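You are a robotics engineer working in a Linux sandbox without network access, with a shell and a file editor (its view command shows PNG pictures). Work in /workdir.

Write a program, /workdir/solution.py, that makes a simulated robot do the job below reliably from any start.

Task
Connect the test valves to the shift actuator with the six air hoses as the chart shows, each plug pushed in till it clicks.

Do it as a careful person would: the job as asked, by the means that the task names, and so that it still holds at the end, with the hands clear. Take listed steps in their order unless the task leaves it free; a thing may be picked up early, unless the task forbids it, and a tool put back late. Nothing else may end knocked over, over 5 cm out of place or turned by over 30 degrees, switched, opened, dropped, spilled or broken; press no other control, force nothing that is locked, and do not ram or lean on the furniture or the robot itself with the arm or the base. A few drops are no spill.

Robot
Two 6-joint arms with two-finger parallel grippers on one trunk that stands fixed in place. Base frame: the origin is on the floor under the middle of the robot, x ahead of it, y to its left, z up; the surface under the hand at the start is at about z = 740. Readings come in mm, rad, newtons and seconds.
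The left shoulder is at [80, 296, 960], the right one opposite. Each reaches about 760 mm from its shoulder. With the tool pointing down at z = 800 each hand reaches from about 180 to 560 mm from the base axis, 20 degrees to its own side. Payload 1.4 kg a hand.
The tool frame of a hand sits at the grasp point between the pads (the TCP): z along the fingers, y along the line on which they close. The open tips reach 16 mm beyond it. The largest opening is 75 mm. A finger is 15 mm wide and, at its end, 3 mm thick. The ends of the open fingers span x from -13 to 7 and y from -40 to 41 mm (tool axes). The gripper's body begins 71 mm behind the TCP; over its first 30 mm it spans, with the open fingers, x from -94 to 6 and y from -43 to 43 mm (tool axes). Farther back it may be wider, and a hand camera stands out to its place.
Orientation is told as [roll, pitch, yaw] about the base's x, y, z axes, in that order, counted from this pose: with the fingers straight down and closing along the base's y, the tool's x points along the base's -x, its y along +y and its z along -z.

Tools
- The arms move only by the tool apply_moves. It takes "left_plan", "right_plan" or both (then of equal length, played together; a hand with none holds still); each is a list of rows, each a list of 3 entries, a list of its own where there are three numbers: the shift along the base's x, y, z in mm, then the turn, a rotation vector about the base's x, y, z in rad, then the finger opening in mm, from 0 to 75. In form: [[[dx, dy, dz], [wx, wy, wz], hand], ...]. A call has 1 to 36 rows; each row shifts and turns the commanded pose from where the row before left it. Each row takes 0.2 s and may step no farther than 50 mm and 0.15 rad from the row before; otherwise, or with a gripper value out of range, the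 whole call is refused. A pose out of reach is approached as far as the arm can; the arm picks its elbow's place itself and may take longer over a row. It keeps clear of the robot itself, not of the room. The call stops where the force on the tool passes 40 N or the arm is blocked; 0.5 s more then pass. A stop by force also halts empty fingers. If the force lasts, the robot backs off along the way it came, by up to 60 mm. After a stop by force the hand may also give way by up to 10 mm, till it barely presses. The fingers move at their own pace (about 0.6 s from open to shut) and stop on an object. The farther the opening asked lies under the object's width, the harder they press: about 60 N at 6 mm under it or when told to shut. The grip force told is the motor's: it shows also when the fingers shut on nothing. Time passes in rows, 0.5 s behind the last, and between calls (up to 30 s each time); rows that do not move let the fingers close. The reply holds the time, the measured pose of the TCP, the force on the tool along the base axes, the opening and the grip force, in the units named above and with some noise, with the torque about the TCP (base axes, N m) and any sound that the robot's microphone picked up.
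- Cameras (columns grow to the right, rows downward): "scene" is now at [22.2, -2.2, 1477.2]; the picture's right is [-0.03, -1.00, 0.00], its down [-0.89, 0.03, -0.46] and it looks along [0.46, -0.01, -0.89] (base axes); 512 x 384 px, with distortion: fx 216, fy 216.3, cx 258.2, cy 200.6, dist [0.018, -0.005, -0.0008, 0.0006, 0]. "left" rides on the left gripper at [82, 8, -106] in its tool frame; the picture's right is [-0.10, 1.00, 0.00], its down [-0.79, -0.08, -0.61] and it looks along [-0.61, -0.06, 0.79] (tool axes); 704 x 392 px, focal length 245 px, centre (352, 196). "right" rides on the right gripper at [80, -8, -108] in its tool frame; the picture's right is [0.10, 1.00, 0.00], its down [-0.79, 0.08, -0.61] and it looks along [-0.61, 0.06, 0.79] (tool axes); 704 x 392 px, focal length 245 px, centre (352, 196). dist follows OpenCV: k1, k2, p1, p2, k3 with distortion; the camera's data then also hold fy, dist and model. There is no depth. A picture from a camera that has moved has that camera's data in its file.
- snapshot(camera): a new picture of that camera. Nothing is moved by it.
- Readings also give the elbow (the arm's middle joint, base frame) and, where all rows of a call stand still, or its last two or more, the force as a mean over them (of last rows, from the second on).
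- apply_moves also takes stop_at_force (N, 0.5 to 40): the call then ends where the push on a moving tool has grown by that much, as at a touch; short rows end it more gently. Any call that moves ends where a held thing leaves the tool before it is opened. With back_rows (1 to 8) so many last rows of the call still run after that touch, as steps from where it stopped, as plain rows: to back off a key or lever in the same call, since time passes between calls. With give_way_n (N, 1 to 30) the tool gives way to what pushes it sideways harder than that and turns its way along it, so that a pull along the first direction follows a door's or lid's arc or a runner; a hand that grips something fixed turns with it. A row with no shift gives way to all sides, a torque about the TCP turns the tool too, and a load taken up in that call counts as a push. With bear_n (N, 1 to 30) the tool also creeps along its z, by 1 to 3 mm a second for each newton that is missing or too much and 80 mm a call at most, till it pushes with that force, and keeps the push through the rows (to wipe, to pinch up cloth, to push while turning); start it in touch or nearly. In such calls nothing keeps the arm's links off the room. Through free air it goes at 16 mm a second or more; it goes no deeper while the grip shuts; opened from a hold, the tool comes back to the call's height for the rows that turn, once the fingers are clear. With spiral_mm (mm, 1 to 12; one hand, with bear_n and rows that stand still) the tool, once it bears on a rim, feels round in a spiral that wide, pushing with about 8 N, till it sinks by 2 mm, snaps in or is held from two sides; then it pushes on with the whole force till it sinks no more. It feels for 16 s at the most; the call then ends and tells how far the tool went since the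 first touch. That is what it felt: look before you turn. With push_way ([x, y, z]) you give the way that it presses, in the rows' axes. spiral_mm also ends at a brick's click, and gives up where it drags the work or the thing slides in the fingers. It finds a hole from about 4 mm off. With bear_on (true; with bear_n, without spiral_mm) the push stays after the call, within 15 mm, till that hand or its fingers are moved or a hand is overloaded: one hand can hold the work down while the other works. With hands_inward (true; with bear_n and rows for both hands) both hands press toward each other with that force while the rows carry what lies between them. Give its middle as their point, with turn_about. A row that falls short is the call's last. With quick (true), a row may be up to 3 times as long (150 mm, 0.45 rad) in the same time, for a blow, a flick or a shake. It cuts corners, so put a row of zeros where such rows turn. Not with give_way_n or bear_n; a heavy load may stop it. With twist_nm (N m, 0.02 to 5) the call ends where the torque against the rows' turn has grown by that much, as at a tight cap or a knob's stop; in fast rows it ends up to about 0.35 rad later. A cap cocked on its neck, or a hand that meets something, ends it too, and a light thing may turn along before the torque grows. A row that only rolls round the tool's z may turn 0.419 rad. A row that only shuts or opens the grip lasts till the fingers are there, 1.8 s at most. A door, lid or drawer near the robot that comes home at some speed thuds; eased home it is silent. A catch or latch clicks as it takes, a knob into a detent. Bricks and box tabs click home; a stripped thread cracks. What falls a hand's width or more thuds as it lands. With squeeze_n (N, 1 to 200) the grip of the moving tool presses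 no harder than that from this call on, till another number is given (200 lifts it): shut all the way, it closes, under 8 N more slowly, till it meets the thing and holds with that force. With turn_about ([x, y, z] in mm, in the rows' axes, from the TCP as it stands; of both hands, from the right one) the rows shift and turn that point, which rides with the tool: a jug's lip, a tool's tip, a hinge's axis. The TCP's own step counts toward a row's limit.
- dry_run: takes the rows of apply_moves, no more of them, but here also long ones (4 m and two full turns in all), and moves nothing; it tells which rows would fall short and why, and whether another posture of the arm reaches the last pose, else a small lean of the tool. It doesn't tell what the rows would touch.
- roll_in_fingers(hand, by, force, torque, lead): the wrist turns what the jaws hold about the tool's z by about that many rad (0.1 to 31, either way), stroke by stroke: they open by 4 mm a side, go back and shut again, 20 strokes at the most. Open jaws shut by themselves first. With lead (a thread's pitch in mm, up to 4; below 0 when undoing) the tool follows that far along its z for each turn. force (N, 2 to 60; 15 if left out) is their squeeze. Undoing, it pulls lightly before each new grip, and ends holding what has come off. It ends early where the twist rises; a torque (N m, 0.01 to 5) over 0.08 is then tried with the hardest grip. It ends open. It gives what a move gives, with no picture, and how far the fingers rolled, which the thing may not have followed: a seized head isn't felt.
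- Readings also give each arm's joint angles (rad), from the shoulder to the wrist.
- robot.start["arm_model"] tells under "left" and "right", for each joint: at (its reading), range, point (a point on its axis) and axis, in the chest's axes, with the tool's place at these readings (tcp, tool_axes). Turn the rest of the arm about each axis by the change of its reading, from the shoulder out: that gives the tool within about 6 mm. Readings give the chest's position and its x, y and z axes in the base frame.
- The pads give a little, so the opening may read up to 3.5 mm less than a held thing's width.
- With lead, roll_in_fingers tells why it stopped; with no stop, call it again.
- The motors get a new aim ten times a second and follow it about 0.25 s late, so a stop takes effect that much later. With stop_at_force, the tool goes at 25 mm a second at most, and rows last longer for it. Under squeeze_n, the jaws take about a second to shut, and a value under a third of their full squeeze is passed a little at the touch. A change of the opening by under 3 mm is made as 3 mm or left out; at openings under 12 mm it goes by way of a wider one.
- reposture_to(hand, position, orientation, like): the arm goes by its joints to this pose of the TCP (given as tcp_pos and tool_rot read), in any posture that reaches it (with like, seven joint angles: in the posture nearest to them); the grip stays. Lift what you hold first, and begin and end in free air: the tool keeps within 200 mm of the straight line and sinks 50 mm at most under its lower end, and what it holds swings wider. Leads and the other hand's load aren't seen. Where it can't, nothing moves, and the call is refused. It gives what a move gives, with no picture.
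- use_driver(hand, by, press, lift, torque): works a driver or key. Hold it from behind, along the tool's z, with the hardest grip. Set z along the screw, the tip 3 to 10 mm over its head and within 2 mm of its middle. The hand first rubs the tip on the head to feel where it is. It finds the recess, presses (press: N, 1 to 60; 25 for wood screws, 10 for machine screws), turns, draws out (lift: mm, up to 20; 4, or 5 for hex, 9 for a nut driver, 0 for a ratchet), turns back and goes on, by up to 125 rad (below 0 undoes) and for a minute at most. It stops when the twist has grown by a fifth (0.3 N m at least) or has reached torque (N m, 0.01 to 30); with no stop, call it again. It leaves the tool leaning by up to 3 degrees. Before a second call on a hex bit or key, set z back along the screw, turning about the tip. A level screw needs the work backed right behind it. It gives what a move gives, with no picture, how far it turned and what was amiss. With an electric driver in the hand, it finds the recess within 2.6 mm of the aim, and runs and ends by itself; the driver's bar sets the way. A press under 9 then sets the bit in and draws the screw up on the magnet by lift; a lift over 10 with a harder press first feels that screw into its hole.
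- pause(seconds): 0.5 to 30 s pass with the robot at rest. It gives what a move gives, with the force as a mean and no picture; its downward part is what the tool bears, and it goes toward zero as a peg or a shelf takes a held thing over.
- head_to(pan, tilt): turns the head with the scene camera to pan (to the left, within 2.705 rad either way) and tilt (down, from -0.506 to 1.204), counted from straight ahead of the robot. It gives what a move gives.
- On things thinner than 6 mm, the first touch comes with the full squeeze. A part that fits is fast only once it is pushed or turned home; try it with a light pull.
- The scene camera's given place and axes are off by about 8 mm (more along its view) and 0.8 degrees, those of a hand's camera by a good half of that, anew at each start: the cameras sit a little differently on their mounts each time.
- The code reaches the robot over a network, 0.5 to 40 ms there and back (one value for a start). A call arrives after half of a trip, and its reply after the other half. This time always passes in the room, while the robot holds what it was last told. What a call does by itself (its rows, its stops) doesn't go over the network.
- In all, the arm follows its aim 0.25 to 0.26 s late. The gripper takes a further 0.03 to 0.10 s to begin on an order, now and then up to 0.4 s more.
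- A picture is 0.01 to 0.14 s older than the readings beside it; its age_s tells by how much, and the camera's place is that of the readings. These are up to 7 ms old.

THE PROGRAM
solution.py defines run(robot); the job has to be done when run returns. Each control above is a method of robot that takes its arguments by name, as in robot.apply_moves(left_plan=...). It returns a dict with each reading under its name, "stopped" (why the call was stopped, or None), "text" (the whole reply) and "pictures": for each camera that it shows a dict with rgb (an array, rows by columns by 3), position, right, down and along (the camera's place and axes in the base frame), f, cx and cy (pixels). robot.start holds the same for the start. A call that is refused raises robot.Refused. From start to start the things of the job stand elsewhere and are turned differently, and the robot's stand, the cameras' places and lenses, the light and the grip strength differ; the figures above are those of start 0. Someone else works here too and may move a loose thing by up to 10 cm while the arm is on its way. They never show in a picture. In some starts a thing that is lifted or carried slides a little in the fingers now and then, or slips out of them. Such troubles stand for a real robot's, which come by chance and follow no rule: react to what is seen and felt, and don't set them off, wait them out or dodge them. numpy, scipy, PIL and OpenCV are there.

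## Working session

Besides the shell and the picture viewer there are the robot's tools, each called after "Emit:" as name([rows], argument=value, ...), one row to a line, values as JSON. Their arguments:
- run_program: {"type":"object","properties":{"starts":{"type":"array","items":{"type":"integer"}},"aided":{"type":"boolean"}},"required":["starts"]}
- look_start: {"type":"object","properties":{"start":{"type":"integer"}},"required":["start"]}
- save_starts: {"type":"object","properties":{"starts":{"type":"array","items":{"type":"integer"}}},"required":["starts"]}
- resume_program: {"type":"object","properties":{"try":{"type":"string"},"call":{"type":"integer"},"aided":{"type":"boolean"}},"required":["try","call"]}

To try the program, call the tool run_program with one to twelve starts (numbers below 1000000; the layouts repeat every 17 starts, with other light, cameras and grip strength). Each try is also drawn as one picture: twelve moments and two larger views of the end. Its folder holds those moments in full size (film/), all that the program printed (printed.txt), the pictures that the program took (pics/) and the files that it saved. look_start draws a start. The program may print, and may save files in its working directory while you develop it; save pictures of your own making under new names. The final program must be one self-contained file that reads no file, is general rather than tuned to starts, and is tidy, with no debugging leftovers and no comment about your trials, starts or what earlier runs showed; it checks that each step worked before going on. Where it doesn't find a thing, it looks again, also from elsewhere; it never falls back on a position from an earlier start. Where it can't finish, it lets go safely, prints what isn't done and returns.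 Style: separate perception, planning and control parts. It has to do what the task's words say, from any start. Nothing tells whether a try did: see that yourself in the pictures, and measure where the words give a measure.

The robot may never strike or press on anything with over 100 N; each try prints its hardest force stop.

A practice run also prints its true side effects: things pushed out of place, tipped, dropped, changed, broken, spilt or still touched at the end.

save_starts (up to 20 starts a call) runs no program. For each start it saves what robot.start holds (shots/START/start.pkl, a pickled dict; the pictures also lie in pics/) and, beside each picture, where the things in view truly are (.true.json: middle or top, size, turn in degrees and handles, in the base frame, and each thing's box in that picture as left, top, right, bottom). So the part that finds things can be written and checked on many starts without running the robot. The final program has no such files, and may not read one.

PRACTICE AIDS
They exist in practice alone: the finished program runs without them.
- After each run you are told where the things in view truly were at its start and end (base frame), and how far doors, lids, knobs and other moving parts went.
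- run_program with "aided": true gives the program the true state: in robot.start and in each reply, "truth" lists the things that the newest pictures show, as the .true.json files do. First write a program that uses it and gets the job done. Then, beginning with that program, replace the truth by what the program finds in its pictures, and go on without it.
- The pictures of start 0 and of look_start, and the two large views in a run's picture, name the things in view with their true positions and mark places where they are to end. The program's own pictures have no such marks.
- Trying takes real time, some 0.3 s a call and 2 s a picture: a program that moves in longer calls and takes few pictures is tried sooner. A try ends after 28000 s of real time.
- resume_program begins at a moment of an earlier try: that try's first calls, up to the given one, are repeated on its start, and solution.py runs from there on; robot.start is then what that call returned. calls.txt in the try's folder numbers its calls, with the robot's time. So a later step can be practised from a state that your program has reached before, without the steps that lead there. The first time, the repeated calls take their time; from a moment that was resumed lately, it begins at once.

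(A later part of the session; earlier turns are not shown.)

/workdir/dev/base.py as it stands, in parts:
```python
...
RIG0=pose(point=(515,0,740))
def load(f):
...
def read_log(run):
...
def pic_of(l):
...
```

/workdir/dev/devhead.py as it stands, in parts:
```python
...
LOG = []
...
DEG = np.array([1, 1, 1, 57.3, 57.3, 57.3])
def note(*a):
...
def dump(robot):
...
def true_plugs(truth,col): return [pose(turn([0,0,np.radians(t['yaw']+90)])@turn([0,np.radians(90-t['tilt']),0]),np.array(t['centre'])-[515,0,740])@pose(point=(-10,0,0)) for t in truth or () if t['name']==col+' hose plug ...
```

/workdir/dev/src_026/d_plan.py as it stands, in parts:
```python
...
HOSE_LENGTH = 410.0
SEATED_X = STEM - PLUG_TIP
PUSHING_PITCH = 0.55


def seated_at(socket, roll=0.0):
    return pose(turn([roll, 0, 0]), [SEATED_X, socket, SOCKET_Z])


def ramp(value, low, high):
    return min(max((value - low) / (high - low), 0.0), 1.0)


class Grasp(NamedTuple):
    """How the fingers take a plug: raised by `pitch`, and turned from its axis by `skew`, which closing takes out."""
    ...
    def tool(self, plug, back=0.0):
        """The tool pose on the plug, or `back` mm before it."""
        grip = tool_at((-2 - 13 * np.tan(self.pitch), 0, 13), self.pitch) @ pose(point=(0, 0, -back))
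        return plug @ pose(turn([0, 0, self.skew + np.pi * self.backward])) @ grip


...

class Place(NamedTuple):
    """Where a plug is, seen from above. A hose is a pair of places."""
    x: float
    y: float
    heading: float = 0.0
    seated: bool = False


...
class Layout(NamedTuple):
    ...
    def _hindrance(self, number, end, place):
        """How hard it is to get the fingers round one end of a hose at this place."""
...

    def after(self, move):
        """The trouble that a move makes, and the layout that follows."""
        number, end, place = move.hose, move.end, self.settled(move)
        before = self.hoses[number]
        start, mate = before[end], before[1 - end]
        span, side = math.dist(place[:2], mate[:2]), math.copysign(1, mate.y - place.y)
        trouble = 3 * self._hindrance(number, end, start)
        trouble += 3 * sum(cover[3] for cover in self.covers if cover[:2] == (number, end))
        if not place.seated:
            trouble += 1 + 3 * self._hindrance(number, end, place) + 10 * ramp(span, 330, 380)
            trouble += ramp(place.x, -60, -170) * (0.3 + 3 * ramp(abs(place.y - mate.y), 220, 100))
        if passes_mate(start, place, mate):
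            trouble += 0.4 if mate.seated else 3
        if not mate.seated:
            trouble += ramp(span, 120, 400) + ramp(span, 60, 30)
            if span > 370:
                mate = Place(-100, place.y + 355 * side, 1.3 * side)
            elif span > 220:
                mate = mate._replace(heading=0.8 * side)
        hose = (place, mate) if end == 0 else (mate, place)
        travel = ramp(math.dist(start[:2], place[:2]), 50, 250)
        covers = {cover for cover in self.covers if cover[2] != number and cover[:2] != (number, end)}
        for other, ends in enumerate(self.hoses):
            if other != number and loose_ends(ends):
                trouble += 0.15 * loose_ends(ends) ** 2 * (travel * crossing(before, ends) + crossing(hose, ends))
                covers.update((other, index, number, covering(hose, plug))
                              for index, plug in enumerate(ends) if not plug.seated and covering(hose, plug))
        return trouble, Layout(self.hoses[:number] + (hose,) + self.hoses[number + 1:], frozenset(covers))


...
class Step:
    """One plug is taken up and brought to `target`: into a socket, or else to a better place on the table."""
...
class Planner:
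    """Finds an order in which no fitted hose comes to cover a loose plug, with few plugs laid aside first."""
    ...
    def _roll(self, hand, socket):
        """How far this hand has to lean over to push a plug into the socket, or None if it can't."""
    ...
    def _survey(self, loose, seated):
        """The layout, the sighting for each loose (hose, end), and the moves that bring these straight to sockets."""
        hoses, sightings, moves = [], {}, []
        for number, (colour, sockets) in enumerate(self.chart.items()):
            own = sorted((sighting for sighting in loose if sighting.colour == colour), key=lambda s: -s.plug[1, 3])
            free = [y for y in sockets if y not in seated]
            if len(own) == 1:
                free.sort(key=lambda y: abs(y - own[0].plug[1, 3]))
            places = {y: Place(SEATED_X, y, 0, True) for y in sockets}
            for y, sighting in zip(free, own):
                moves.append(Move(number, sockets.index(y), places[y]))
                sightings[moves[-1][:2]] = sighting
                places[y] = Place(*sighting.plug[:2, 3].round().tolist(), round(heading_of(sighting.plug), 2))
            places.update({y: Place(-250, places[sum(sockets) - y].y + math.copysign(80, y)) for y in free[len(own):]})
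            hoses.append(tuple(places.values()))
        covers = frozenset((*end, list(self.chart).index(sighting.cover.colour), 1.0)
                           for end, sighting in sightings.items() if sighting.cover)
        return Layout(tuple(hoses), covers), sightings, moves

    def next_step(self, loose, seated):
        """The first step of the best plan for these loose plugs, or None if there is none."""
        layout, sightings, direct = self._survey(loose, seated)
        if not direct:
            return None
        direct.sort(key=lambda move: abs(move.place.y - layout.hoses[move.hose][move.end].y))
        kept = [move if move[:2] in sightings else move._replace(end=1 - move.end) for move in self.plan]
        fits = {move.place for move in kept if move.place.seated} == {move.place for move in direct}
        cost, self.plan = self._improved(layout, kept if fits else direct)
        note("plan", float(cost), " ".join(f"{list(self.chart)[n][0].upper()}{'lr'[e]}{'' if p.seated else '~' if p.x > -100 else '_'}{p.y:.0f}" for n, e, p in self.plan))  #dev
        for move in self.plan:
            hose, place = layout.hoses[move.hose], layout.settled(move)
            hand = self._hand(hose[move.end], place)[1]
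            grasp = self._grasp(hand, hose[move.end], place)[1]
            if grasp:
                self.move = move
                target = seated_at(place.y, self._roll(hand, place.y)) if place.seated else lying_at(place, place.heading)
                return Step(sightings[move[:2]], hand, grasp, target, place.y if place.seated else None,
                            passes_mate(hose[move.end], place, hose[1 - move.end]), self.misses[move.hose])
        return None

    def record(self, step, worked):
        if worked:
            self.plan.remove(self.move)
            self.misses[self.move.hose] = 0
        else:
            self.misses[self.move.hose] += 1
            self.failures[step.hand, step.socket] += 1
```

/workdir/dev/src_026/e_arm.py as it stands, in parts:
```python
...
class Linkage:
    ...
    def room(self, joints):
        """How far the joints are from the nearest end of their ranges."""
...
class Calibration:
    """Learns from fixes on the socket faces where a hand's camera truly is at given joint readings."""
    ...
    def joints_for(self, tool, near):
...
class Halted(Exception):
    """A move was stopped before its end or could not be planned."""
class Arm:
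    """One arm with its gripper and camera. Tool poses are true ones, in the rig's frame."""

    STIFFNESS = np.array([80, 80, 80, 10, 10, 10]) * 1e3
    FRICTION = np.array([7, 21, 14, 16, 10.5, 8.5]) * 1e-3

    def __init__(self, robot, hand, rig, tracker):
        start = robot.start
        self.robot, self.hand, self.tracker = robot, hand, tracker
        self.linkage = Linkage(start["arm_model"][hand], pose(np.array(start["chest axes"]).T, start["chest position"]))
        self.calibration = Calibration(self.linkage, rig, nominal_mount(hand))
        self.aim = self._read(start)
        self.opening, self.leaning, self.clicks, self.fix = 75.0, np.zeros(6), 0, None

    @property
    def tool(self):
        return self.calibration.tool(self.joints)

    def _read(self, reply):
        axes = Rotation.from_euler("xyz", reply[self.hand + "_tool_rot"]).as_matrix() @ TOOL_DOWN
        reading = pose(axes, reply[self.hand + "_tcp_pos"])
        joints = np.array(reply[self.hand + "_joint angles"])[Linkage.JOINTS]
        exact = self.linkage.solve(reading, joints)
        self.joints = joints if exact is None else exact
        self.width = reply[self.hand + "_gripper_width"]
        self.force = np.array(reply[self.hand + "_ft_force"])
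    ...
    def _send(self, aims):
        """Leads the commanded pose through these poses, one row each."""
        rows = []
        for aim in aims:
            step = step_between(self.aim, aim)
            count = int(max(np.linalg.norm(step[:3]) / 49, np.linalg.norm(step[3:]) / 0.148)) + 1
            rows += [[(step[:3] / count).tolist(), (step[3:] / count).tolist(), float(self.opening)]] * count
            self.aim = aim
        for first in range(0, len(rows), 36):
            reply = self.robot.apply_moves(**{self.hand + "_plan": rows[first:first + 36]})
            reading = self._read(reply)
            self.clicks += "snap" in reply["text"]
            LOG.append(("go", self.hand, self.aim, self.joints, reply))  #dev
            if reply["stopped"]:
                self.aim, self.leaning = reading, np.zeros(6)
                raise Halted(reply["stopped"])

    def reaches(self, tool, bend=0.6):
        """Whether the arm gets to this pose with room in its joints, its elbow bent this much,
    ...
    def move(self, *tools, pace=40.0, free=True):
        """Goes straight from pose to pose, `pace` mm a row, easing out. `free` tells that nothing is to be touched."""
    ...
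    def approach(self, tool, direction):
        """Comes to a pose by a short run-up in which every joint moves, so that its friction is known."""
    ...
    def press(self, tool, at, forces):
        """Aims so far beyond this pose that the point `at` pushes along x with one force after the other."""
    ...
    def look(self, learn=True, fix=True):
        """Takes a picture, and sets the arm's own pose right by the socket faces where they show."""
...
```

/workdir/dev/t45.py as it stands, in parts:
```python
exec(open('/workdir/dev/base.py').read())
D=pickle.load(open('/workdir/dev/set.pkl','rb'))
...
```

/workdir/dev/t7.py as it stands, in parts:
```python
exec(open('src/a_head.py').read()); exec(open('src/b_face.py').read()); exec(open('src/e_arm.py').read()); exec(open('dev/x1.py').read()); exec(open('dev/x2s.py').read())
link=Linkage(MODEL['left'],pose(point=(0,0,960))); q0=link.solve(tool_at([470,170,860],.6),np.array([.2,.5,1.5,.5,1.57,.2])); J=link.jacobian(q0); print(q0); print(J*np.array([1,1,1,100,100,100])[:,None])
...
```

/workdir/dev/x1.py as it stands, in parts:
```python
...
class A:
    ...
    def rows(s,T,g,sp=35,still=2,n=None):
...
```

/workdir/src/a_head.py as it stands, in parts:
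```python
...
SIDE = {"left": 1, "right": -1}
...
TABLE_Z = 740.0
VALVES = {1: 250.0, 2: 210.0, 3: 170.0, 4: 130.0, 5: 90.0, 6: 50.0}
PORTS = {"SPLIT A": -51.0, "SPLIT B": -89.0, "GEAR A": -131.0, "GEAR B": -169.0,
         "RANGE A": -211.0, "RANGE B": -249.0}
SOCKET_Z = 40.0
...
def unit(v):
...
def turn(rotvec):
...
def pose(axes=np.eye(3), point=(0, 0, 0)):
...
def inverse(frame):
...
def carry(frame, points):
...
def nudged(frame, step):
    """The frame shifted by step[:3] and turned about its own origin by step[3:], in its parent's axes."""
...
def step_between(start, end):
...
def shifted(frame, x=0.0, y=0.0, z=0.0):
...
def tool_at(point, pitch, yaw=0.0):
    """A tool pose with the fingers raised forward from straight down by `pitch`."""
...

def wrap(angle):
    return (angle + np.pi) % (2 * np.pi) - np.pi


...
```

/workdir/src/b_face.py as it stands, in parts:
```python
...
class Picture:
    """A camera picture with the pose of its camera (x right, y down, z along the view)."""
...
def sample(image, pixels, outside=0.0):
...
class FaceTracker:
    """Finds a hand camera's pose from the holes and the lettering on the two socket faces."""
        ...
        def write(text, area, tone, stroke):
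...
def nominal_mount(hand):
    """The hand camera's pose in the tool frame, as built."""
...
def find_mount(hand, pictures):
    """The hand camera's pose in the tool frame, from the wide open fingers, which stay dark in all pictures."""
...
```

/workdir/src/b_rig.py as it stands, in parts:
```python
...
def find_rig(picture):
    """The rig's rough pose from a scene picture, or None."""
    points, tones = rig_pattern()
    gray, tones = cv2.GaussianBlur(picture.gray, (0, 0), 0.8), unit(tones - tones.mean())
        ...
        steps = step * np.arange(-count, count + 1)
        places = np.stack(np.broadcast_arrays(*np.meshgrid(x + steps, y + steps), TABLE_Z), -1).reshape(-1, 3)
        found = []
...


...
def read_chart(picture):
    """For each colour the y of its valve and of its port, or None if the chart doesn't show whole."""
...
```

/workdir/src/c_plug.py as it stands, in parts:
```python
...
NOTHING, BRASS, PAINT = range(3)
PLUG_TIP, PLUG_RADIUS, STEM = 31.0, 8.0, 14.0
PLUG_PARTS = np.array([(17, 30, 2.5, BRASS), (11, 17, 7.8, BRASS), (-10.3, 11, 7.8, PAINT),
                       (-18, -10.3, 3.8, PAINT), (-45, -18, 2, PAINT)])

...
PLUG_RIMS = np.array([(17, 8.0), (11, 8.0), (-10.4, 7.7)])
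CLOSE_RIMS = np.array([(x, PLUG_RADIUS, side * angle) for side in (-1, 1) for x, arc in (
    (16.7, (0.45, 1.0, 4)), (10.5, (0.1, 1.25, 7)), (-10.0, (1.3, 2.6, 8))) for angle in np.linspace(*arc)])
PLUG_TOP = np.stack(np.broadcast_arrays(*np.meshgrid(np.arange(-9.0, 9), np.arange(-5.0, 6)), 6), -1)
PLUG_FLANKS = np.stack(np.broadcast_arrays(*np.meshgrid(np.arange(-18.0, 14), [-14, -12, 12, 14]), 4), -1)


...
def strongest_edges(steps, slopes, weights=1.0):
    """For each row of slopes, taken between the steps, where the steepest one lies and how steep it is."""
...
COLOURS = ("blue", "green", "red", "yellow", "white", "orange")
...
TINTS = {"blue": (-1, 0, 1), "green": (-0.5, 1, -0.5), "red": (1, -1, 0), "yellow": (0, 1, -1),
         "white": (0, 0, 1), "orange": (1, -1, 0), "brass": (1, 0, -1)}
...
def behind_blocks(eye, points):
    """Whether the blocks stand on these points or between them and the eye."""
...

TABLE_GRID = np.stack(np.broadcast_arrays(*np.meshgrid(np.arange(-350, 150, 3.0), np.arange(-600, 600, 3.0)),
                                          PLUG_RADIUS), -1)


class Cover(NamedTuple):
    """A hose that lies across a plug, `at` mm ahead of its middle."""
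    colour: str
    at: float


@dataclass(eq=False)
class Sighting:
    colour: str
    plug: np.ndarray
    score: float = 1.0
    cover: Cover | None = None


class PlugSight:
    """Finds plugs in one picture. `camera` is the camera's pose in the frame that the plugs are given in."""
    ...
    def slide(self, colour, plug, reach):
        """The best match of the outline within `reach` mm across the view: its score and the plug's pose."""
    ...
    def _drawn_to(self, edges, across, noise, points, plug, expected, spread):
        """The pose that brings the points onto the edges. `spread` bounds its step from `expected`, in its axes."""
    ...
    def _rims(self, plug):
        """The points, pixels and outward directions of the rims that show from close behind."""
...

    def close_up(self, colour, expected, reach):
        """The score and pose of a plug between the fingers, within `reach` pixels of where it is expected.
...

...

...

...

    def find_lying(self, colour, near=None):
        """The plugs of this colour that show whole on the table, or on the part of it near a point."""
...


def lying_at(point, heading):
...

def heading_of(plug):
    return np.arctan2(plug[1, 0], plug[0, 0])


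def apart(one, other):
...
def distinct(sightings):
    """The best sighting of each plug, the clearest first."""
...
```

```bash
cd /workdir && python - <<'E'
s=open('src/c_plug.py').read()
s=s.replace('''CLOSE_RIMS = np.array([(x, PLUG_RADIUS, side * angle) for side in (-1, 1) for x, arc in (
    (16.7, (0.45, 1.0, 4)), (10.5, (0.1, 1.25, 7)), (-10.0, (1.3, 2.6, 8))) for angle in np.linspace(*arc)])
PLUG_TOP = np.stack(np.broadcast_arrays(*np.meshgrid(np.arange(-9.0, 9), np.arange(-5.0, 6)), 6), -1)
PLUG_FLANKS = np.stack(np.broadcast_arrays(*np.meshgrid(np.arange(-18.0, 14), [-14, -12, 12, 14]), 4), -1)
''','''CLOSE_RIMS = np.array([(x, 7.9, side * angle) for side in (-1, 1) for x, arc in (
    (16.5, (0.45, 1.0, 4)), (10.3, (0.1, 1.25, 7)), (-9.9, (1.3, 2.6, 8))) for angle in np.linspace(*arc)])
PLUG_TOP = grid(np.arange(-9, 9), np.arange(-5, 6), 6)
PLUG_FLANKS = grid(np.arange(-18, 14), [-14, -12, 12, 14], 4)
PLUG_AROUND = grid(np.arange(-50, 55), np.arange(-24, 25), 0)
''')
s=s.replace('''TABLE_GRID = np.stack(np.broadcast_arrays(*np.meshgrid(np.arange(-350, 150, 3.0), np.arange(-600, 600, 3.0)),
                                          PLUG_RADIUS), -1)


class Cover(NamedTuple):
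    """A hose that lies across a plug, `at` mm ahead of its middle."""
    colour: str
    at: float


@dataclass(eq=False)
class Sighting:
    colour: str
    plug: np.ndarray
    score: float = 1.0
    cover: Cover | None = None
''','''TABLE_GRID = grid(np.arange(-350, 150, 3), np.arange(-600, 600, 3), PLUG_RADIUS)


@dataclass(eq=False)
class Sighting:
    """A plug that stands in `socket`, or else lies on the table, perhaps under a hose of the colour `cover`."""
    colour: str
    plug: np.ndarray
    score: float
    cover: str | None = None
    socket: float | None = None
''')
a=s.index('    def close_up'); b=s.index('    def find_lying')
s=s[:a]+'''    def close_up(self, colour, expected, reach, free=False):
        """The score and pose of a plug between the fingers, within `reach` pixels of where it is expected.
        The view from behind tells its tilt and its place along its axis only roughly; unless `free`, they are kept."""
        brass, paint = (np.maximum(self.rgb @ np.float32(TINTS[name]), 0) for name in ("brass", colour))
        shifts = grid(*(np.arange(-r, r + 1) for r in reach), 0).reshape(-1, 3)[:, :2]

        def tint(spots):
            return np.where(CLOSE_RIMS[:, :1] > 15, sample(brass, spots), sample(paint, spots))

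        def best_shift(tilted):
            _, pixels, out = self._rims(tilted)
            inside, outside = (tint((pixels + k * out)[:, None] + shifts) for k in (-1.5, 1.5))
            scores = np.clip((inside - outside) / (inside + outside + 20) / 0.4, -1, 1).mean(0)
            merits = scores + 0.5 * free * np.clip((inside - outside) / 150, -1, 1).mean(0)
            return merits.max(), scores[merits.argmax()], shifts[merits.argmax()], tilted

        tilts = np.arange(-0.32, 0.33, 0.08) if free else [0]
        _, score, shift, expected = max((best_shift(expected @ pose(turn([0, tilt, 0]))) for tilt in tilts),
                                        key=lambda found: found[0])
        shift = shift / self.picture.focal * carry(inverse(self.camera), expected[:3, 3])[2]
        plug = nudged(expected, np.r_[self.camera[:3, :2] @ shift, 0, 0, 0])
        spread = [10, 4, 4, 0.001, 0.1, 0.02] if free else [0.1, 4, 4, 0.001, 0.005, 0.02]
        for search in (2.5, 2.0, 1.5)[1 - free:]:
            points, pixels, out = self._rims(plug)
            steps = np.arange(-search - 1, search + 1.1, 0.5)
            tints = tint(pixels[:, None] + steps[:, None] * out[:, None])
            offsets, slopes = strongest_edges(steps, tints[:, :-2] - tints[:, 2:])
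            plug = self._drawn_to(pixels + offsets[:, None] * out, out, 0.25 + 3 / (slopes + 0.1),
                                  points, plug, expected, spread)
        return score, plug

    def _shown(self, colour, plug, points):
        """How much of a colour shows at these points of a plug's frame."""
        return sample(self.maps[colour], self.picture.pixels(carry(plug, points), self.camera))

    def cover(self, colour, plug):
        """The colour of another hose that shows both on this plug and beside it, or None."""
        share, other = max((min(self._shown(other, plug, PLUG_TOP).mean(), 2 * self._shown(other, plug, PLUG_FLANKS).mean()),
                            other) for other in COLOURS if other != colour)
        return other if share > 0.05 else None

    def clutter(self, colour, plug):
        """Which points of PLUG_AROUND are hidden by other hoses that reach beyond the plug, or by the blocks."""
        own, beside = self._shown(colour, plug, PLUG_AROUND), np.abs(PLUG_AROUND[..., 1]) > 10
        hoses = [cv2.blur(self._shown(other, plug, PLUG_AROUND) - own, (3, 3)) > 0.55 for other in COLOURS]
        blocks = behind_blocks(self.camera[:3, 3], carry(plug, PLUG_AROUND))
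        return np.any([blocks, *(hose for hose in hoses if (hose & beside).sum() > 25)], 0)

    def in_socket(self, colour, socket):
        """The plug of this colour that stands in the socket, or None."""
        plugs = [shifted(seated_at(socket), x=-out) for out in range(-1, 12)]
        scores = [self.slide(colour, plug, 0)[0] for plug in plugs]
        plug = plugs[np.argmax(ndimage.gaussian_filter1d(scores, 1.0, mode="nearest"))]
        score = self.slide(colour, plug, 1)[0]
        return Sighting(colour, plug, score, socket=socket) if score > 0.35 else None

'''+s[b:]
s=s.replace('''def heading_of(plug):''','''def seated_at(socket, roll=0.0):
    return pose(turn([roll, 0, 0]), [SEATED_X, socket, SOCKET_Z])


def heading_of(plug):''')
s=s.replace('''PLUG_TIP, PLUG_RADIUS, STEM = 31.0, 8.0, 14.0
''','''PLUG_TIP, PLUG_RADIUS, STEM = 31.0, 8.0, 14.0
SEATED_X = STEM - PLUG_TIP
''')
open('src/c_plug.py','w').write(s)

s=open('src/a_head.py').read()
s=s.replace('''def wrap(angle):
    return (angle + np.pi) % (2 * np.pi) - np.pi
''','''def grid(xs, ys, z):
    """Points in a level plane, a row for each y."""
    return np.stack(np.broadcast_arrays(*np.meshgrid(xs, ys), z), -1).astype(float)
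''')
open('src/a_head.py','w').write(s)
s=open('src/b_rig.py').read()
s=s.replace("np.stack(np.broadcast_arrays(*np.meshgrid(x + steps, y + steps), TABLE_Z), -1).reshape(-1, 3)","grid(x + steps, y + steps, TABLE_Z).reshape(-1, 3)")
open('src/b_rig.py','w').write(s)
s=open('src/d_plan.py').read()
s=s.replace('''SEATED_X = STEM - PLUG_TIP
PUSHING_PITCH = 0.55


def seated_at(socket, roll=0.0):
    return pose(turn([roll, 0, 0]), [SEATED_X, socket, SOCKET_Z])
''','''PUSHING_PITCH = 0.55
''')
open('src/d_plan.py','w').write(s)
E
grep -n "wrap(" src/*.py
cat > dev/t48.py <<'E'
# in_socket against truth, at lookouts
exec(open('/workdir/dev/base.py').read())
TRUE={c:(VALVES[i+1],PORTS[p]) for i,(c,p) in enumerate(zip(COLOURS,("SPLIT A", "GEAR A", "SPLIT B", "RANGE A", "RANGE B", "GEAR B")))}
R=[]
for run in sys.argv[1:]:
    st,log=read_log(run); snaps=[l for l in log if l[0]=='snap' and l[6][2,3]>300 and l[5]]
    for l in snaps[::2][:0]+snaps[:]:
        s=PlugSight(pic_of(l),l[6])
        for c in COLOURS[:5]:
            T=true_plugs(l[2].get('truth'),c)
            for y in TRUE[c]:
                if y*SIDE[l[1]]<0: continue
                there=[t for t in T if apart(t,seated_at(y))<14]
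                if not there and len(T)<2: continue
                r=s.in_socket(c,y)
                R.append((bool(there),COLOURS.index(c),y,r.score if r else 0,r.plug[0,3]-there[0][0,3] if r and there else np.nan))
R=np.array(R); np.set_printoptions(precision=2)
print('empty',(R[:,0]==0).sum(),'false',R[(R[:,0]==0)&(R[:,3]>0)][:,1:4])
for y in np.unique(R[:,2]):
    a=R[(R[:,0]==1)&(R[:,2]==y)]
    if len(a): print(y,COLOURS[int(a[0,1])],len(a),'score',np.percentile(a[:,3],[0,10,50]),'dx',np.nanpercentile(a[:,4],[0,10,50,90,100]))
E
python dev/t48.py 024_start0 020_start5 020_start9 016_start4 2>&1 | tail -30
```

```text
empty 574 false []
-249.0 white 27 score [0.53 0.57 0.62] dx [-0.03 -0.03  0.97  1.    1.  ]
-211.0 yellow 98 score [0.  0.  0.4] dx [-5.  -0.6  1.   1.   1. ]
-131.0 green 77 score [0.   0.   0.44] dx [-3. -2. -1.  1.  1.]
-89.0 red 9 score [0.42 0.43 0.61] dx [-1.01 -1.   -0.    1.    1.  ]
-51.0 blue 37 score [0.   0.   0.42] dx [-3. -1. -1.  1.  1.]
90.0 white 71 score [0.43 0.5  0.55] dx [-0.  1.  1.  1.  1.]
130.0 yellow 7 score [0.43 0.47 0.59] dx [-2.  -1.4 -1.   1.   1. ]
170.0 red 8 score [0.57 0.59 0.7 ] dx [-1.   0.4  1.   1.   1. ]
210.0 green 43 score [0.   0.   0.36] dx [-2. -0.  1.  1.  1.]
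250.0 blue 73 score [0.   0.07 0.47] dx [-2. -1. -0.  1.  1.]
```

```bash
cd /workdir && python - <<'E'
s=open('src/d_plan.py').read()
s=s.replace("tool_at((-2 - 13 * np.tan(self.pitch), 0, 13), self.pitch)","tool_at((-2 - 12 * np.tan(self.pitch), 0, 12), self.pitch)")
s=s.replace('''

class Place(NamedTuple):''','''

def landings(clutter):
    """Offsets in a plug's frame at which shut fingers can come down past the hoses round it, the best first;
    none where open fingers have room."""
    x, y = PLUG_AROUND[..., 0], PLUG_AROUND[..., 1]

    def blocked(along, across, half_width):
        return clutter[(np.abs(x - along - 2) < 14) & (np.abs(y - across) < half_width)].mean()

    if blocked(0, 0, 19) < 0.02:
        return []
    offsets = [(along, across) for along in (0, 12, -12, 22, -22, 33, -33) for across in (0, 11, -11)]
    return sorted(offsets, key=lambda at: 300 * blocked(*at, 7) + 100 * blocked(at[0], 0, 8) + abs(at[0]) + abs(at[1]))


class Place(NamedTuple):''',1)
s=s.replace('''            trouble += 1 + 3 * self._hindrance(number, end, place) + 10 * ramp(span, 330, 380)
''','''            trouble += 1 + 3 * self._hindrance(number, end, place) + 10 * ramp(span, 330, 380)
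            trouble += 10 * ramp(math.dist(start[:2], place[:2]), 45, 25)
''')
s=s.replace("list(self.chart).index(sighting.cover.colour)","list(self.chart).index(sighting.cover)")
s=s.replace('''    def next_step(self, loose, seated):
        """The first step of the best plan for these loose plugs, or None if there is none."""
        layout,''','''    def _finishing(self, sighting):
        """The step that pushes home a plug which stands in its socket."""
        place, self.move = Place(SEATED_X, sighting.socket, 0, True), None
        hand = min((hand for hand in HANDS if self._roll(hand, place.y) is not None), key=lambda hand: -SIDE[hand] * place.y)
        return Step(sighting, hand, Grasp(PUSHING_PITCH), seated_at(place.y, self._roll(hand, place.y)), place.y, False, 0)

    def next_step(self, loose, seated):
        """The first step of the best plan for these plugs that are not home yet, or None if there is none."""
        for sighting in loose:
            if sighting.socket is not None:
                return self._finishing(sighting)
        layout,''')
s=s.replace('''        if worked:
            self.plan.remove(self.move)
            self.misses[self.move.hose] = 0
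        else:
            self.misses[self.move.hose] += 1
            self.failures[step.hand, step.socket] += 1
''','''        hose = list(self.chart).index(step.sighting.colour)
        if worked:
            self.plan = [move for move in self.plan if move is not self.move and not (move.place.seated and move.place.y == step.socket)]
            self.misses[hose] = 0
        else:
            self.misses[hose] += 1
            self.failures[step.hand, step.socket] += 1
''')
open('src/d_plan.py','w').write(s)

s=open('src/e_arm.py').read()
s=s.replace('''    def __init__(self, robot, hand, rig, tracker):
        start = robot.start''','''    def __init__(self, robot, hand, tracker):
        start = robot.start''')
s=s.replace('''        self.calibration = Calibration(self.linkage, rig, nominal_mount(hand))
        self.aim''','''        self.refer_to(np.eye(4))
        self.aim''')
s=s.replace('''    @property
    def tool(self):
        return self.calibration.tool(self.joints)
''','''    def refer_to(self, rig):
        self.calibration = Calibration(self.linkage, rig, nominal_mount(self.hand))

    @property
    def tool(self):
        return self.calibration.tool(self.joints)
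''')
s=s.replace('''            reply = self.robot.apply_moves(**{self.hand + "_plan": rows[first:first + 36]})
''','''            try:
                reply = self.robot.apply_moves(**{self.hand + "_plan": rows[first:first + 36]})
            except self.robot.Refused as refusal:
                raise Halted(str(refusal)) from refusal
''')
s=s.replace('''"""One arm with its gripper and camera. Tool poses are true ones, in the rig's frame."""''','''"""One arm with its gripper and camera. Tool poses are true ones, in the rig's frame once that is known."""''')
open('src/e_arm.py','w').write(s)
E
cat > src/f_hand.py <<'E'


class Hand(Arm):
    """An arm that handles plugs. `held` is the pose of the plug in its fingers, in the tool frame."""

    OPEN = 25.0
    HIGH, NEAR, ASIDE, LOW = LOOKOUTS = (((-210, 270, 265), 0.15), ((-130, 160, 225), 0.05),
                                         ((-170, 450, 245), 0.1), ((-150, 160, 150), 0.45))
    TRIES = ((0, 0), (0, 0.6), (0, -1.0), (1.1, 0.5), (-1.1, 0.5), (0, 1.8))

    def __init__(self, robot, hand, tracker):
        super().__init__(robot, hand, tracker)
        self.colour, self.held, self.gripped = None, None, None

    @property
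    def plug(self):
        return self.tool @ self.held

    def go_to(self, point, pitch, yaw=0.0):
        """Goes to a pose that is given as for the left hand."""
        tool = tool_at(np.multiply(point, (1, SIDE[self.hand], 1)), pitch, yaw * SIDE[self.hand])
        if apart(self.tool, tool) > 25:
            self.move(tool, pace=48)

    def calibrate(self):
        """Looks at the socket faces from several sides to learn where the hand truly is."""
        pictures = []
        for view in (((-115, 190, 190), 0.15), ((-65, 250, 130), 0.6, -0.3), ((-65, 120, 120), 0.6, 0.1),
                     self.LOW, ((-90, 200, 150), 0.4, -0.2)):
            self.go_to(*view)
            pictures.append(self.look().picture)
            if len(self.calibration.views) >= 3:
                break
        mount = find_mount(self.hand, pictures)
        if mount is not None:
            self.calibration.rough_mount = mount
        self.look()
        if len(self.calibration.views) < 2:
            raise Halted("the sockets don't show")

    def _find_again(self, sighting, grasp, misses):
        """The plug as seen from close above it, and the landings among the hoses round it."""
        above = grasp._replace(pitch=min(grasp.pitch, 0.25)).tool(sighting.plug)
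        views = (shifted(above, y=SIDE[self.hand] * aside, z=77) for aside in (0, 40, 80))
        self.move(next(filter(self.reaches, views), grasp.tool(sighting.plug, 55)), pace=48)
        sight = self.look()
        if sighting.socket is None:
            seen = sight.find_lying(sighting.colour, sighting.plug[:3, 3])
        else:
            seen = filter(None, [sight.in_socket(sighting.colour, sighting.socket)])
        nearest = min(seen, key=lambda other: apart(other.plug, sighting.plug), default=None)
        if nearest is None or apart(nearest.plug, sighting.plug) > 25:
            if misses < 2:
                raise Halted("the plug is no longer where it was")
            nearest = sighting
        offsets = landings(sight.clutter(sighting.colour, nearest.plug)) if sighting.socket is None else []
        note("hover", float(nearest.score), "cover", nearest.cover, offsets[:3], step_between(sighting.plug, nearest.plug) * DEG, self.error(sighting.colour, nearest.plug))  #dev
        return nearest, offsets

    def _aim_at_plug(self, sighting, grasp):
        """The plug as seen from right before the fingers, which tells its height beside them best."""
        if sighting.cover or not grasp.pitch:
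            return sighting.plug
        score, plug = self.look(fix=self.fix is not None).close_up(sighting.colour, sighting.plug, (8, 9))
        note("near", float(score), step_between(sighting.plug, plug) * DEG, self.error(sighting.colour, plug), "tool", step_between(grasp.tool(plug, 26), self.tool) * DEG)  #dev
        return shifted(sighting.plug, *step_between(sighting.plug, plug)[:3]) if score > 0.45 else sighting.plug

    def _part_hoses(self, plug, grasp, along, across):
        """Brings the shut fingers down at an offset from the plug, then over its axis, and pushes hoses off by opening."""
        opening, self.opening = self.opening, 0
        landing, over = (plug @ pose(point=(along, y, 0)) for y in (across, 0))
        self.move(grasp.tool(landing, 60), pace=20)
        self.move(grasp.tool(landing, 19), *[grasp.tool(over, 19)] * bool(across), pace=10)
        self.grip(opening)

    def _descend(self, plug, grasp, along):
        """Takes the open fingers down `along` mm ahead of their place on the plug, and slides them there."""
        grip, landing = grasp.tool(plug), plug @ pose(point=(along, 0, 0))
        self.move(grasp.tool(landing, 14), grasp.tool(landing), *[grip] * bool(along), pace=8)
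        if self.tool[2, 3] > grip[2, 3] + 1.5 or apart(self.tool, grip) > 4:
            self.move(grip, free=False)
        note("down", along, step_between(np.eye(4), inverse(grip) @ self.tool) * DEG)  #dev
        if self.tool[2, 3] > grip[2, 3] + 5:
            raise Halted("something is in the fingers' way")

    def pick(self, sighting, grasp, misses):
        """Takes a plug up. After misses the fingers come down at other places in turn."""
        self.opening = self.OPEN + 16 * abs(grasp.skew)
        sighting, offsets = self._find_again(sighting, grasp, misses)
        along = 0
        if offsets:
            along, across = offsets[misses % 4]
            self._part_hoses(sighting.plug, grasp, along, across)
        else:
            self.move(grasp.tool(sighting.plug, 55), grasp.tool(sighting.plug, 26), pace=20)
        plug = self._aim_at_plug(sighting, grasp)
        self._descend(plug, grasp, along)
        self.grip(0)
        note("width", self.width)  #dev
        if not 13 < self.width < 16.5:
            raise Halted("the fingers did not close on the plug alone")
        self.colour = sighting.colour
        self.held = self.gripped = self._centred(inverse(self.tool) @ plug)
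        if along < 0:
            self.move(self._holding(self.plug @ pose(point=(-25, 0, 3))), pace=12, free=False)

    @staticmethod
    def _centred(held):
        """The pose that closed fingers give a plug: midway between them and square to their faces."""
        axis = unit(held[:3, 0] * [1, 0, 1])
        across = np.array([0, np.sign(held[1, 1]), 0])
        return pose(np.array([axis, across, np.cross(axis, across)]).T, held[:3, 3] * [1, 0, 1])

    def _watch(self, trust=1.0, learn=True):
        """Looks how the plug sits in the fingers and returns where its tip is. The less `trust` there is in how
        it was gripped, the sooner a tilt or a slide along its axis is believed."""
        sight, expected = self.look(learn), self.tool @ self.gripped
        score, plug = sight.close_up(self.colour, expected, (6, 16), free=True)
        slide, _, _, _, tilt, _ = step_between(np.eye(4), inverse(expected) @ plug)
        adopt = score > 0.5 and max(abs(slide) / 6, abs(tilt) / 0.1) > trust
        if adopt:
            self.gripped = self._centred(inverse(self.tool) @ plug)
        free = np.array([score * 10, slide, tilt * 57.3])  #dev
        score, plug = sight.close_up(self.colour, self.tool @ self.gripped, (6, 12))
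        note("held", float(score), "tip", carry(plug, [31, 0, 0]), "axis", plug[1:3, 0] * 57.3, "grip", (inverse(plug) @ self.tool)[:3, 3], self.error(self.colour, plug), "F", self.force, self.width, self.clicks, "free", free, "ADOPT" * int(adopt))  #dev
        if self.width < 13 or score < 0.4:
            raise Halted("the plug has slipped in the fingers")
        self.held = inverse(self.tool) @ plug
        return carry(plug, [PLUG_TIP, 0, 0])

    def _holding(self, plug):
        """The tool pose that gives the held plug this pose, rolled as the fingers have it."""
        axis = self.held[:3, 0]
        across = unit([0, np.sign(self.held[1, 1]), 0] - axis * axis[1] * np.sign(self.held[1, 1]))
        return plug @ inverse(pose(np.array([axis, across, np.cross(axis, across)]).T, self.held[:3, 3]))

    def _carry(self, end, over_mate=False):
        """Brings the plug to a pose from above. It goes low, so that its hose lifts no other one,
        but high over the other end of its own hose, which else would loop."""
        start, height = self.plug, 170 if over_mate else 66
        step = step_between(start, end)
        way = [nudged(start, share * step) for share in (0, 0.45, 0.9)]
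        for plug, z in zip(way, (height, height, min(height, 110))):
            plug[:3, 3] = min(plug[0, 3], -65), plug[1, 3], z
        self.move(*map(self._holding, [*way, end]), pace=28)

    def lay_down(self, spot, over_mate=False):
        self._carry(shifted(spot, z=12), over_mate)
        self.move(self._holding(shifted(spot, z=2)), pace=8, free=False)
        self.let_go()

    def let_go(self):
        self.grip(self.OPEN + 3)
        self.held = None
        self.move(shifted(self.tool, x=-20 if self.tool[0, 3] > -100 else 0, z=60), pace=25)

    def bring_before(self, seat, over_mate):
        self._carry(shifted(seat, x=-STEM - 16, z=8), over_mate)

    def _enter(self, seat, offset, trust):
        """Leads the tip along the camera's line of sight to the hole, where an error in depth does no harm,
        and pushes lightly. Returns how deep the stem seems to be in."""
        touching = shifted(seat, -STEM, *offset)
        hole = carry(touching, [PLUG_TIP, 0, 0])
        sight = unit(hole - (self._holding(touching) @ self.calibration.mount)[:3, 3])
        for _ in range(3):
            self.approach(self._holding(shifted(touching, *(-4.5 * sight))), sight)
            miss = np.cross(hole - self._watch(trust), sight)
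            if np.linalg.norm(miss) < 1.3 and abs(self.plug[2, 0]) < 0.06:
                break
        self.move(*(self._holding(shifted(touching, *way)) for way in (sight, 1.5 * sight + [3, 0, 0])), pace=2, free=False)
        note("touch", offset, miss, carry(self.plug, [31, 0, 0]))  #dev
        self.press(self._holding(shifted(seat, -3)), hole, (3, 6, 8, 8))
        return self._watch(learn=False)[0]

    def _push_home(self, seat):
        """Pushes firmly and eases off again, with the plug level, then with its tail raised and lowered,
        till it clicks or turns out not to be in the hole."""
        hole = carry(seat, [PLUG_TIP - STEM, 0, 0])
        for tilt in (0.0, 0.04, -0.04):
            tool = self._holding(shifted(seat, -2) @ pose(turn([0, tilt, 0]), (0, 0, tilt * (PLUG_TIP - STEM))))
            with suppress(Halted):
                self.press(tool, hole, (12, 16, 19, 22, 24, 26, 26, 22, 18, 14, 10, 5, 0))
            note("pushed", tilt, self.force, self.clicks)  #dev
            if self.clicks or self._watch(learn=False)[0] < 4.5:
                break

    def _draw_out(self, seat):
        self.press(self._holding(shifted(seat, -STEM - 6)), carry(seat, [PLUG_TIP - STEM, 0, 0]), (0, -3, -6, -6, -3, 0))
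        self.move(self._holding(shifted(seat, -STEM - 10)), pace=4)

    def plug_in(self, seat):
        """Brings the held plug home, from before its socket or from part way in, and lets go."""
        depth, rounds = self._watch()[0], 0
        for offset, trust in zip(self.TRIES, (1, 0.8, 0.5, 0.5, 0.5, 0.5)):
            if depth < 2.5:
                depth = self._enter(seat, offset, trust)
            if depth >= 2.5 and not self.clicks:
                self._push_home(seat)
                rounds += 1
                if not self.clicks:
                    self._draw_out(seat)
                    depth = self._watch(trust / 2)[0]
            if self.clicks:
                return self.let_go()
            if rounds == 3:
                break
        self.move(self._holding(shifted(seat, x=-STEM - 10)), pace=4, free=False)
        raise Halted("the plug did not go in")

    def error(self, colour, plug):  #dev
        true = true_plugs(self.truth, colour)  #dev
        return step_between(min(true, key=lambda t: apart(t, plug)), plug) * DEG if true else None  #dev
E
cat > src/g_job.py <<'E'


class Job:
    """The whole task: look, plan one step, do it, and look again."""

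    STEPS = 32
    CHART_VIEWS = (((-65, 120, 290), 1.1, -0.1), ((-40, 20, 310), 1.1), ((-110, 200, 260), 1.15, -0.3))

    def __init__(self, robot):
        self.robot, tracker = robot, FaceTracker()
        self.hands = {hand: Hand(robot, hand, tracker) for hand in HANDS}
        self.chart, self.seated = {}, set()

    def _find_rig(self):
        """Finds the two blocks with the scene camera, if need be with the hands aside and the head turned."""
        rig = find_rig(Picture(self.robot.start["pictures"]["scene"]))
        if rig is None:
            for hand in self.hands.values():
                hand.go_to((300, 450, TABLE_Z + 260), 0)
        for pan in (0.0, 0.4, -0.4):
            if rig is None:
                self.robot.head_to(pan=pan, tilt=1.05)
                rig = find_rig(Picture(self.robot.snapshot(camera="scene")["pictures"]["scene"]))
        if rig is None:
            raise Halted("the valves and the actuator don't show")
        return rig

    def _read_chart(self):
        for view in self.CHART_VIEWS:
            for hand in reversed(self.hands.values()):
                hand.go_to(*view)
                chart = read_chart(hand.look(fix=False).picture)
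                hand.go_to(*Hand.HIGH)
                if chart:
                    return chart
        raise Halted("the chart can't be read")

    def prepare(self):
        rig = self._find_rig()
        for hand in self.hands.values():
            hand.refer_to(rig)
        self.hands["right"].go_to(*Hand.HIGH)
        for hand in self.hands.values():
            hand.calibrate()
            hand.go_to(*Hand.HIGH)
        self.chart = self._read_chart()

    def _sights(self, lookout):
        for hand in self.hands.values():
            hand.go_to(*lookout)
        return [hand.look() for hand in self.hands.values()]

    def _sightings(self, sight):
        """The plugs in one picture that are not known to be home."""
        standing = [sighting for colour, sockets in self.chart.items() for socket in set(sockets) - self.seated
                    if (sighting := sight.in_socket(colour, socket))]
        eye = sight.camera[:3, 3]
        seats = [plug[:3, 3] for plug in (*map(seated_at, self.seated), *(sighting.plug for sighting in standing))]
        shadows = [lying_at(eye + (seat - eye) * (eye[2] - PLUG_RADIUS) / (eye[2] - seat[2]), 0) for seat in seats]
        return standing + [sighting for colour, sockets in self.chart.items() if set(sockets) - self.seated
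                           for sighting in sight.find_lying(colour)
                           if all(apart(sighting.plug, shadow) > 15 for shadow in shadows)]

    def _loose_plugs(self):
        """The plugs that are not home yet, looked for from one place after the other till all are found."""
        sightings = []
        for lookout in Hand.LOOKOUTS:
            sightings = distinct(sightings + [s for sight in self._sights(lookout) for s in self._sightings(sight)])
            loose = [sighting for colour, sockets in self.chart.items()
                     for sighting in [s for s in sightings if s.colour == colour][:len(set(sockets) - self.seated)]]
            note("loose", Hand.LOOKOUTS.index(lookout), [(s.colour, s.plug[:2, 3].round().astype(int).tolist(), round(heading_of(s.plug) * 57.3), round(float(s.score), 2), s.cover or s.socket) for s in sightings])  #dev
            if sum(sighting.score > 0.4 for sighting in loose) + len(self.seated) == 2 * len(self.chart):
                break
        return loose

    def _seen_home(self):
        """The sockets in which the right plug is seen to sit flush."""
        home = set()
        for lookout in (Hand.LOW, Hand.NEAR, Hand.HIGH):
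            for sight in self._sights(lookout):
                seen = [sight.in_socket(colour, socket) for colour, sockets in self.chart.items() for socket in sockets]
                note("home", [s and (int(s.socket), round(float(s.score), 2), int(s.plug[0, 3] - SEATED_X)) for s in seen])  #dev
                home |= {sighting.socket for sighting in filter(None, seen) if sighting.plug[0, 3] > SEATED_X - 3}
            if len(home) == 2 * len(self.chart):
                break
        return home

    def _make_room(self, step):
        """Takes the idle hand out of the way where the working one comes over to its side."""
        idle = self.hands[next(hand for hand in HANDS if hand != step.hand)]
        nearest = max(SIDE[idle.hand] * place[1, 3] for place in (step.sighting.plug, step.target))
        if abs(idle.tool[1, 3]) - nearest < 270:
            idle.go_to(*Hand.ASIDE)

    def _do(self, step):
        hand = self.hands[step.hand]
        self._make_room(step)
        hand.pick(step.sighting, step.grasp, step.misses)
        if step.socket is None:
            return hand.lay_down(step.target, step.over_mate)
        if step.sighting.socket is None:
            hand.bring_before(step.target, step.over_mate)
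        hand.plug_in(step.target)

    def _recover(self, step):
        """Lays a plug that is still held back on the table, and frees the hand."""
        hand, (x, y) = self.hands[step.hand], step.sighting.plug[:2, 3]
        with suppress(Halted):
            if hand.held is not None and hand.width > 10 and not hand.clicks and hand.plug[0, 3] < -PLUG_TIP:
                return hand.lay_down(lying_at((min(x, -58), y), heading_of(step.sighting.plug)), step.over_mate)
        with suppress(Halted):
            hand.let_go()

    def _try(self, step):
        """Does one step and tells whether it worked."""
        hand = self.hands[step.hand]
        note("STEP", step.hand, step.sighting.colour, step.sighting.plug[:2, 3], step.socket, step.target[:2, 3], tuple(step.grasp))  #dev
        LOG.append(("step", step.hand, step.sighting.colour, step.sighting.plug, step.socket, step.target))  #dev
        hand.clicks, worked = 0, True
        try:
            self._do(step)
        except Halted as trouble:
            note("TROUBLE", trouble)  #dev
            self._recover(step)
            worked = False
        if step.socket is not None and hand.clicks:
            self.seated.add(step.socket)
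            worked = True
        with suppress(Halted):
            hand.go_to(*Hand.HIGH)
        return worked

    def work(self):
        planner = Planner(self.chart, self.hands)
        for _ in range(self.STEPS):
            if len(self.seated) == 2 * len(self.chart):
                self.seated = self._seen_home()
                if len(self.seated) == 2 * len(self.chart):
                    break
            step = planner.next_step(self._loose_plugs(), self.seated)
            if step is None:
                raise Halted("no plug shows that can be reached")
            planner.record(step, self._try(step))
        print(len(self.seated), "seated", dict(+planner.failures))  #dev

    def finish(self):
        """Takes the hands clear and tells what is left to do."""
        for hand in self.hands.values() if self.chart else ():
            with suppress(Halted):
                hand.go_to(*Hand.HIGH)
                hand.look()  #dev
        names = {y: f"valve {number}" for number, y in VALVES.items()} | {y: name for name, y in PORTS.items()}
        left_over = [name for y, name in names.items() if y not in self.seated]
        print("Not connected: " + ", ".join(left_over) if left_over else "All six hoses are connected.")


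def run(robot):
    job = Job(robot)
    try:
        job.prepare()
        job.work()
    except Halted as trouble:
        print("Stopped:", trouble)
    finally:  #dev
        dump(robot)  #dev
    job.finish()
    dump(robot)  #dev
E
sed -i 's/round(heading_of(s.plug) \* 57.3)/round(heading_of(s.plug) * 57.3)/' src/g_job.py; python dev/build.py dev && cat > dev/t49.py <<'E'
exec(open('/workdir/dev/base.py').read())
class R: pass
r=R(); r.start=pickle.load(open('/workdir/shots/0/start.pkl','rb'))
j=Job(r)
for h in j.hands.values():
    print(h.tool[:3,3], h.reaches(tool_at((300,450*SIDE[h.hand],1000),0)))
    h.refer_to(RIG0)
    for v in Job.CHART_VIEWS+Hand.LOOKOUTS+(((-90, 200, 150), 0.4, -0.2),):
        t=tool_at(np.multiply(v[0],(1,SIDE[h.hand],1)),v[1],(v[2] if len(v)>2 else 0)*SIDE[h.hand]); q=h.calibration.joints_for(t,h.linkage.rest)
        print(h.hand,v,h.reaches(t),q is not None and np.round(h.linkage.room(q),2))
    for p in (0.55,0.8,0.9):
        print(p,[h.reaches(Grasp(p).tool(seated_at(y*SIDE[h.hand])),0.9) for y in (-90,-50,50,130,250)])
E
python dev/t49.py 2>&1 | tail -26
```

```text
1649 lines
[314.5 240.2 989.2] True
left ((-65, 120, 290), 1.1, -0.1) True 0.99
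left ((-40, 20, 310), 1.1) True 0.86
left ((-110, 200, 260), 1.15, -0.3) True 0.58
left ((-210, 270, 265), 0.15) True 0.25
left ((-130, 160, 225), 0.05) True 0.22
left ((-170, 450, 245), 0.1) True 0.24
left ((-150, 160, 150), 0.45) True 0.94
left ((-90, 200, 150), 0.4, -0.2) True 0.95
0.55 [np.False_, np.True_, np.True_, np.True_, np.True_]
0.8 [np.True_, np.True_, np.True_, np.True_, np.True_]
0.9 [np.True_, np.True_, np.True_, np.True_, np.True_]
[ 286.5 -426.1  987.2] True
right ((-65, 120, 290), 1.1, -0.1) True 0.99
right ((-40, 20, 310), 1.1) True 0.86
right ((-110, 200, 260), 1.15, -0.3) True 0.58
right ((-210, 270, 265), 0.15) True 0.25
right ((-130, 160, 225), 0.05) True 0.22
right ((-170, 450, 245), 0.1) True 0.24
right ((-150, 160, 150), 0.45) True 0.94
right ((-90, 200, 150), 0.4, -0.2) True 0.95
0.55 [np.False_, np.True_, np.True_, np.True_, np.True_]
0.8 [np.True_, np.True_, np.True_, np.True_, np.True_]
0.9 [np.True_, np.True_, np.True_, np.True_, np.True_]
```

```bash
cd /workdir && ls && wc -l src/*.py solution.py && ls runs | tail -5
```

```text
dev
pics
runs
shots
solution.py
src
start0
v
   102 src/a_head.py
   223 src/b_face.py
   103 src/b_rig.py
   276 src/c_plug.py
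   306 src/d_plan.py
   238 src/e_arm.py
   213 src/f_hand.py
   167 src/g_job.py
  1649 solution.py
  3277 total
026_start2
026_start4
026_start5
026_start9
027_start2
```

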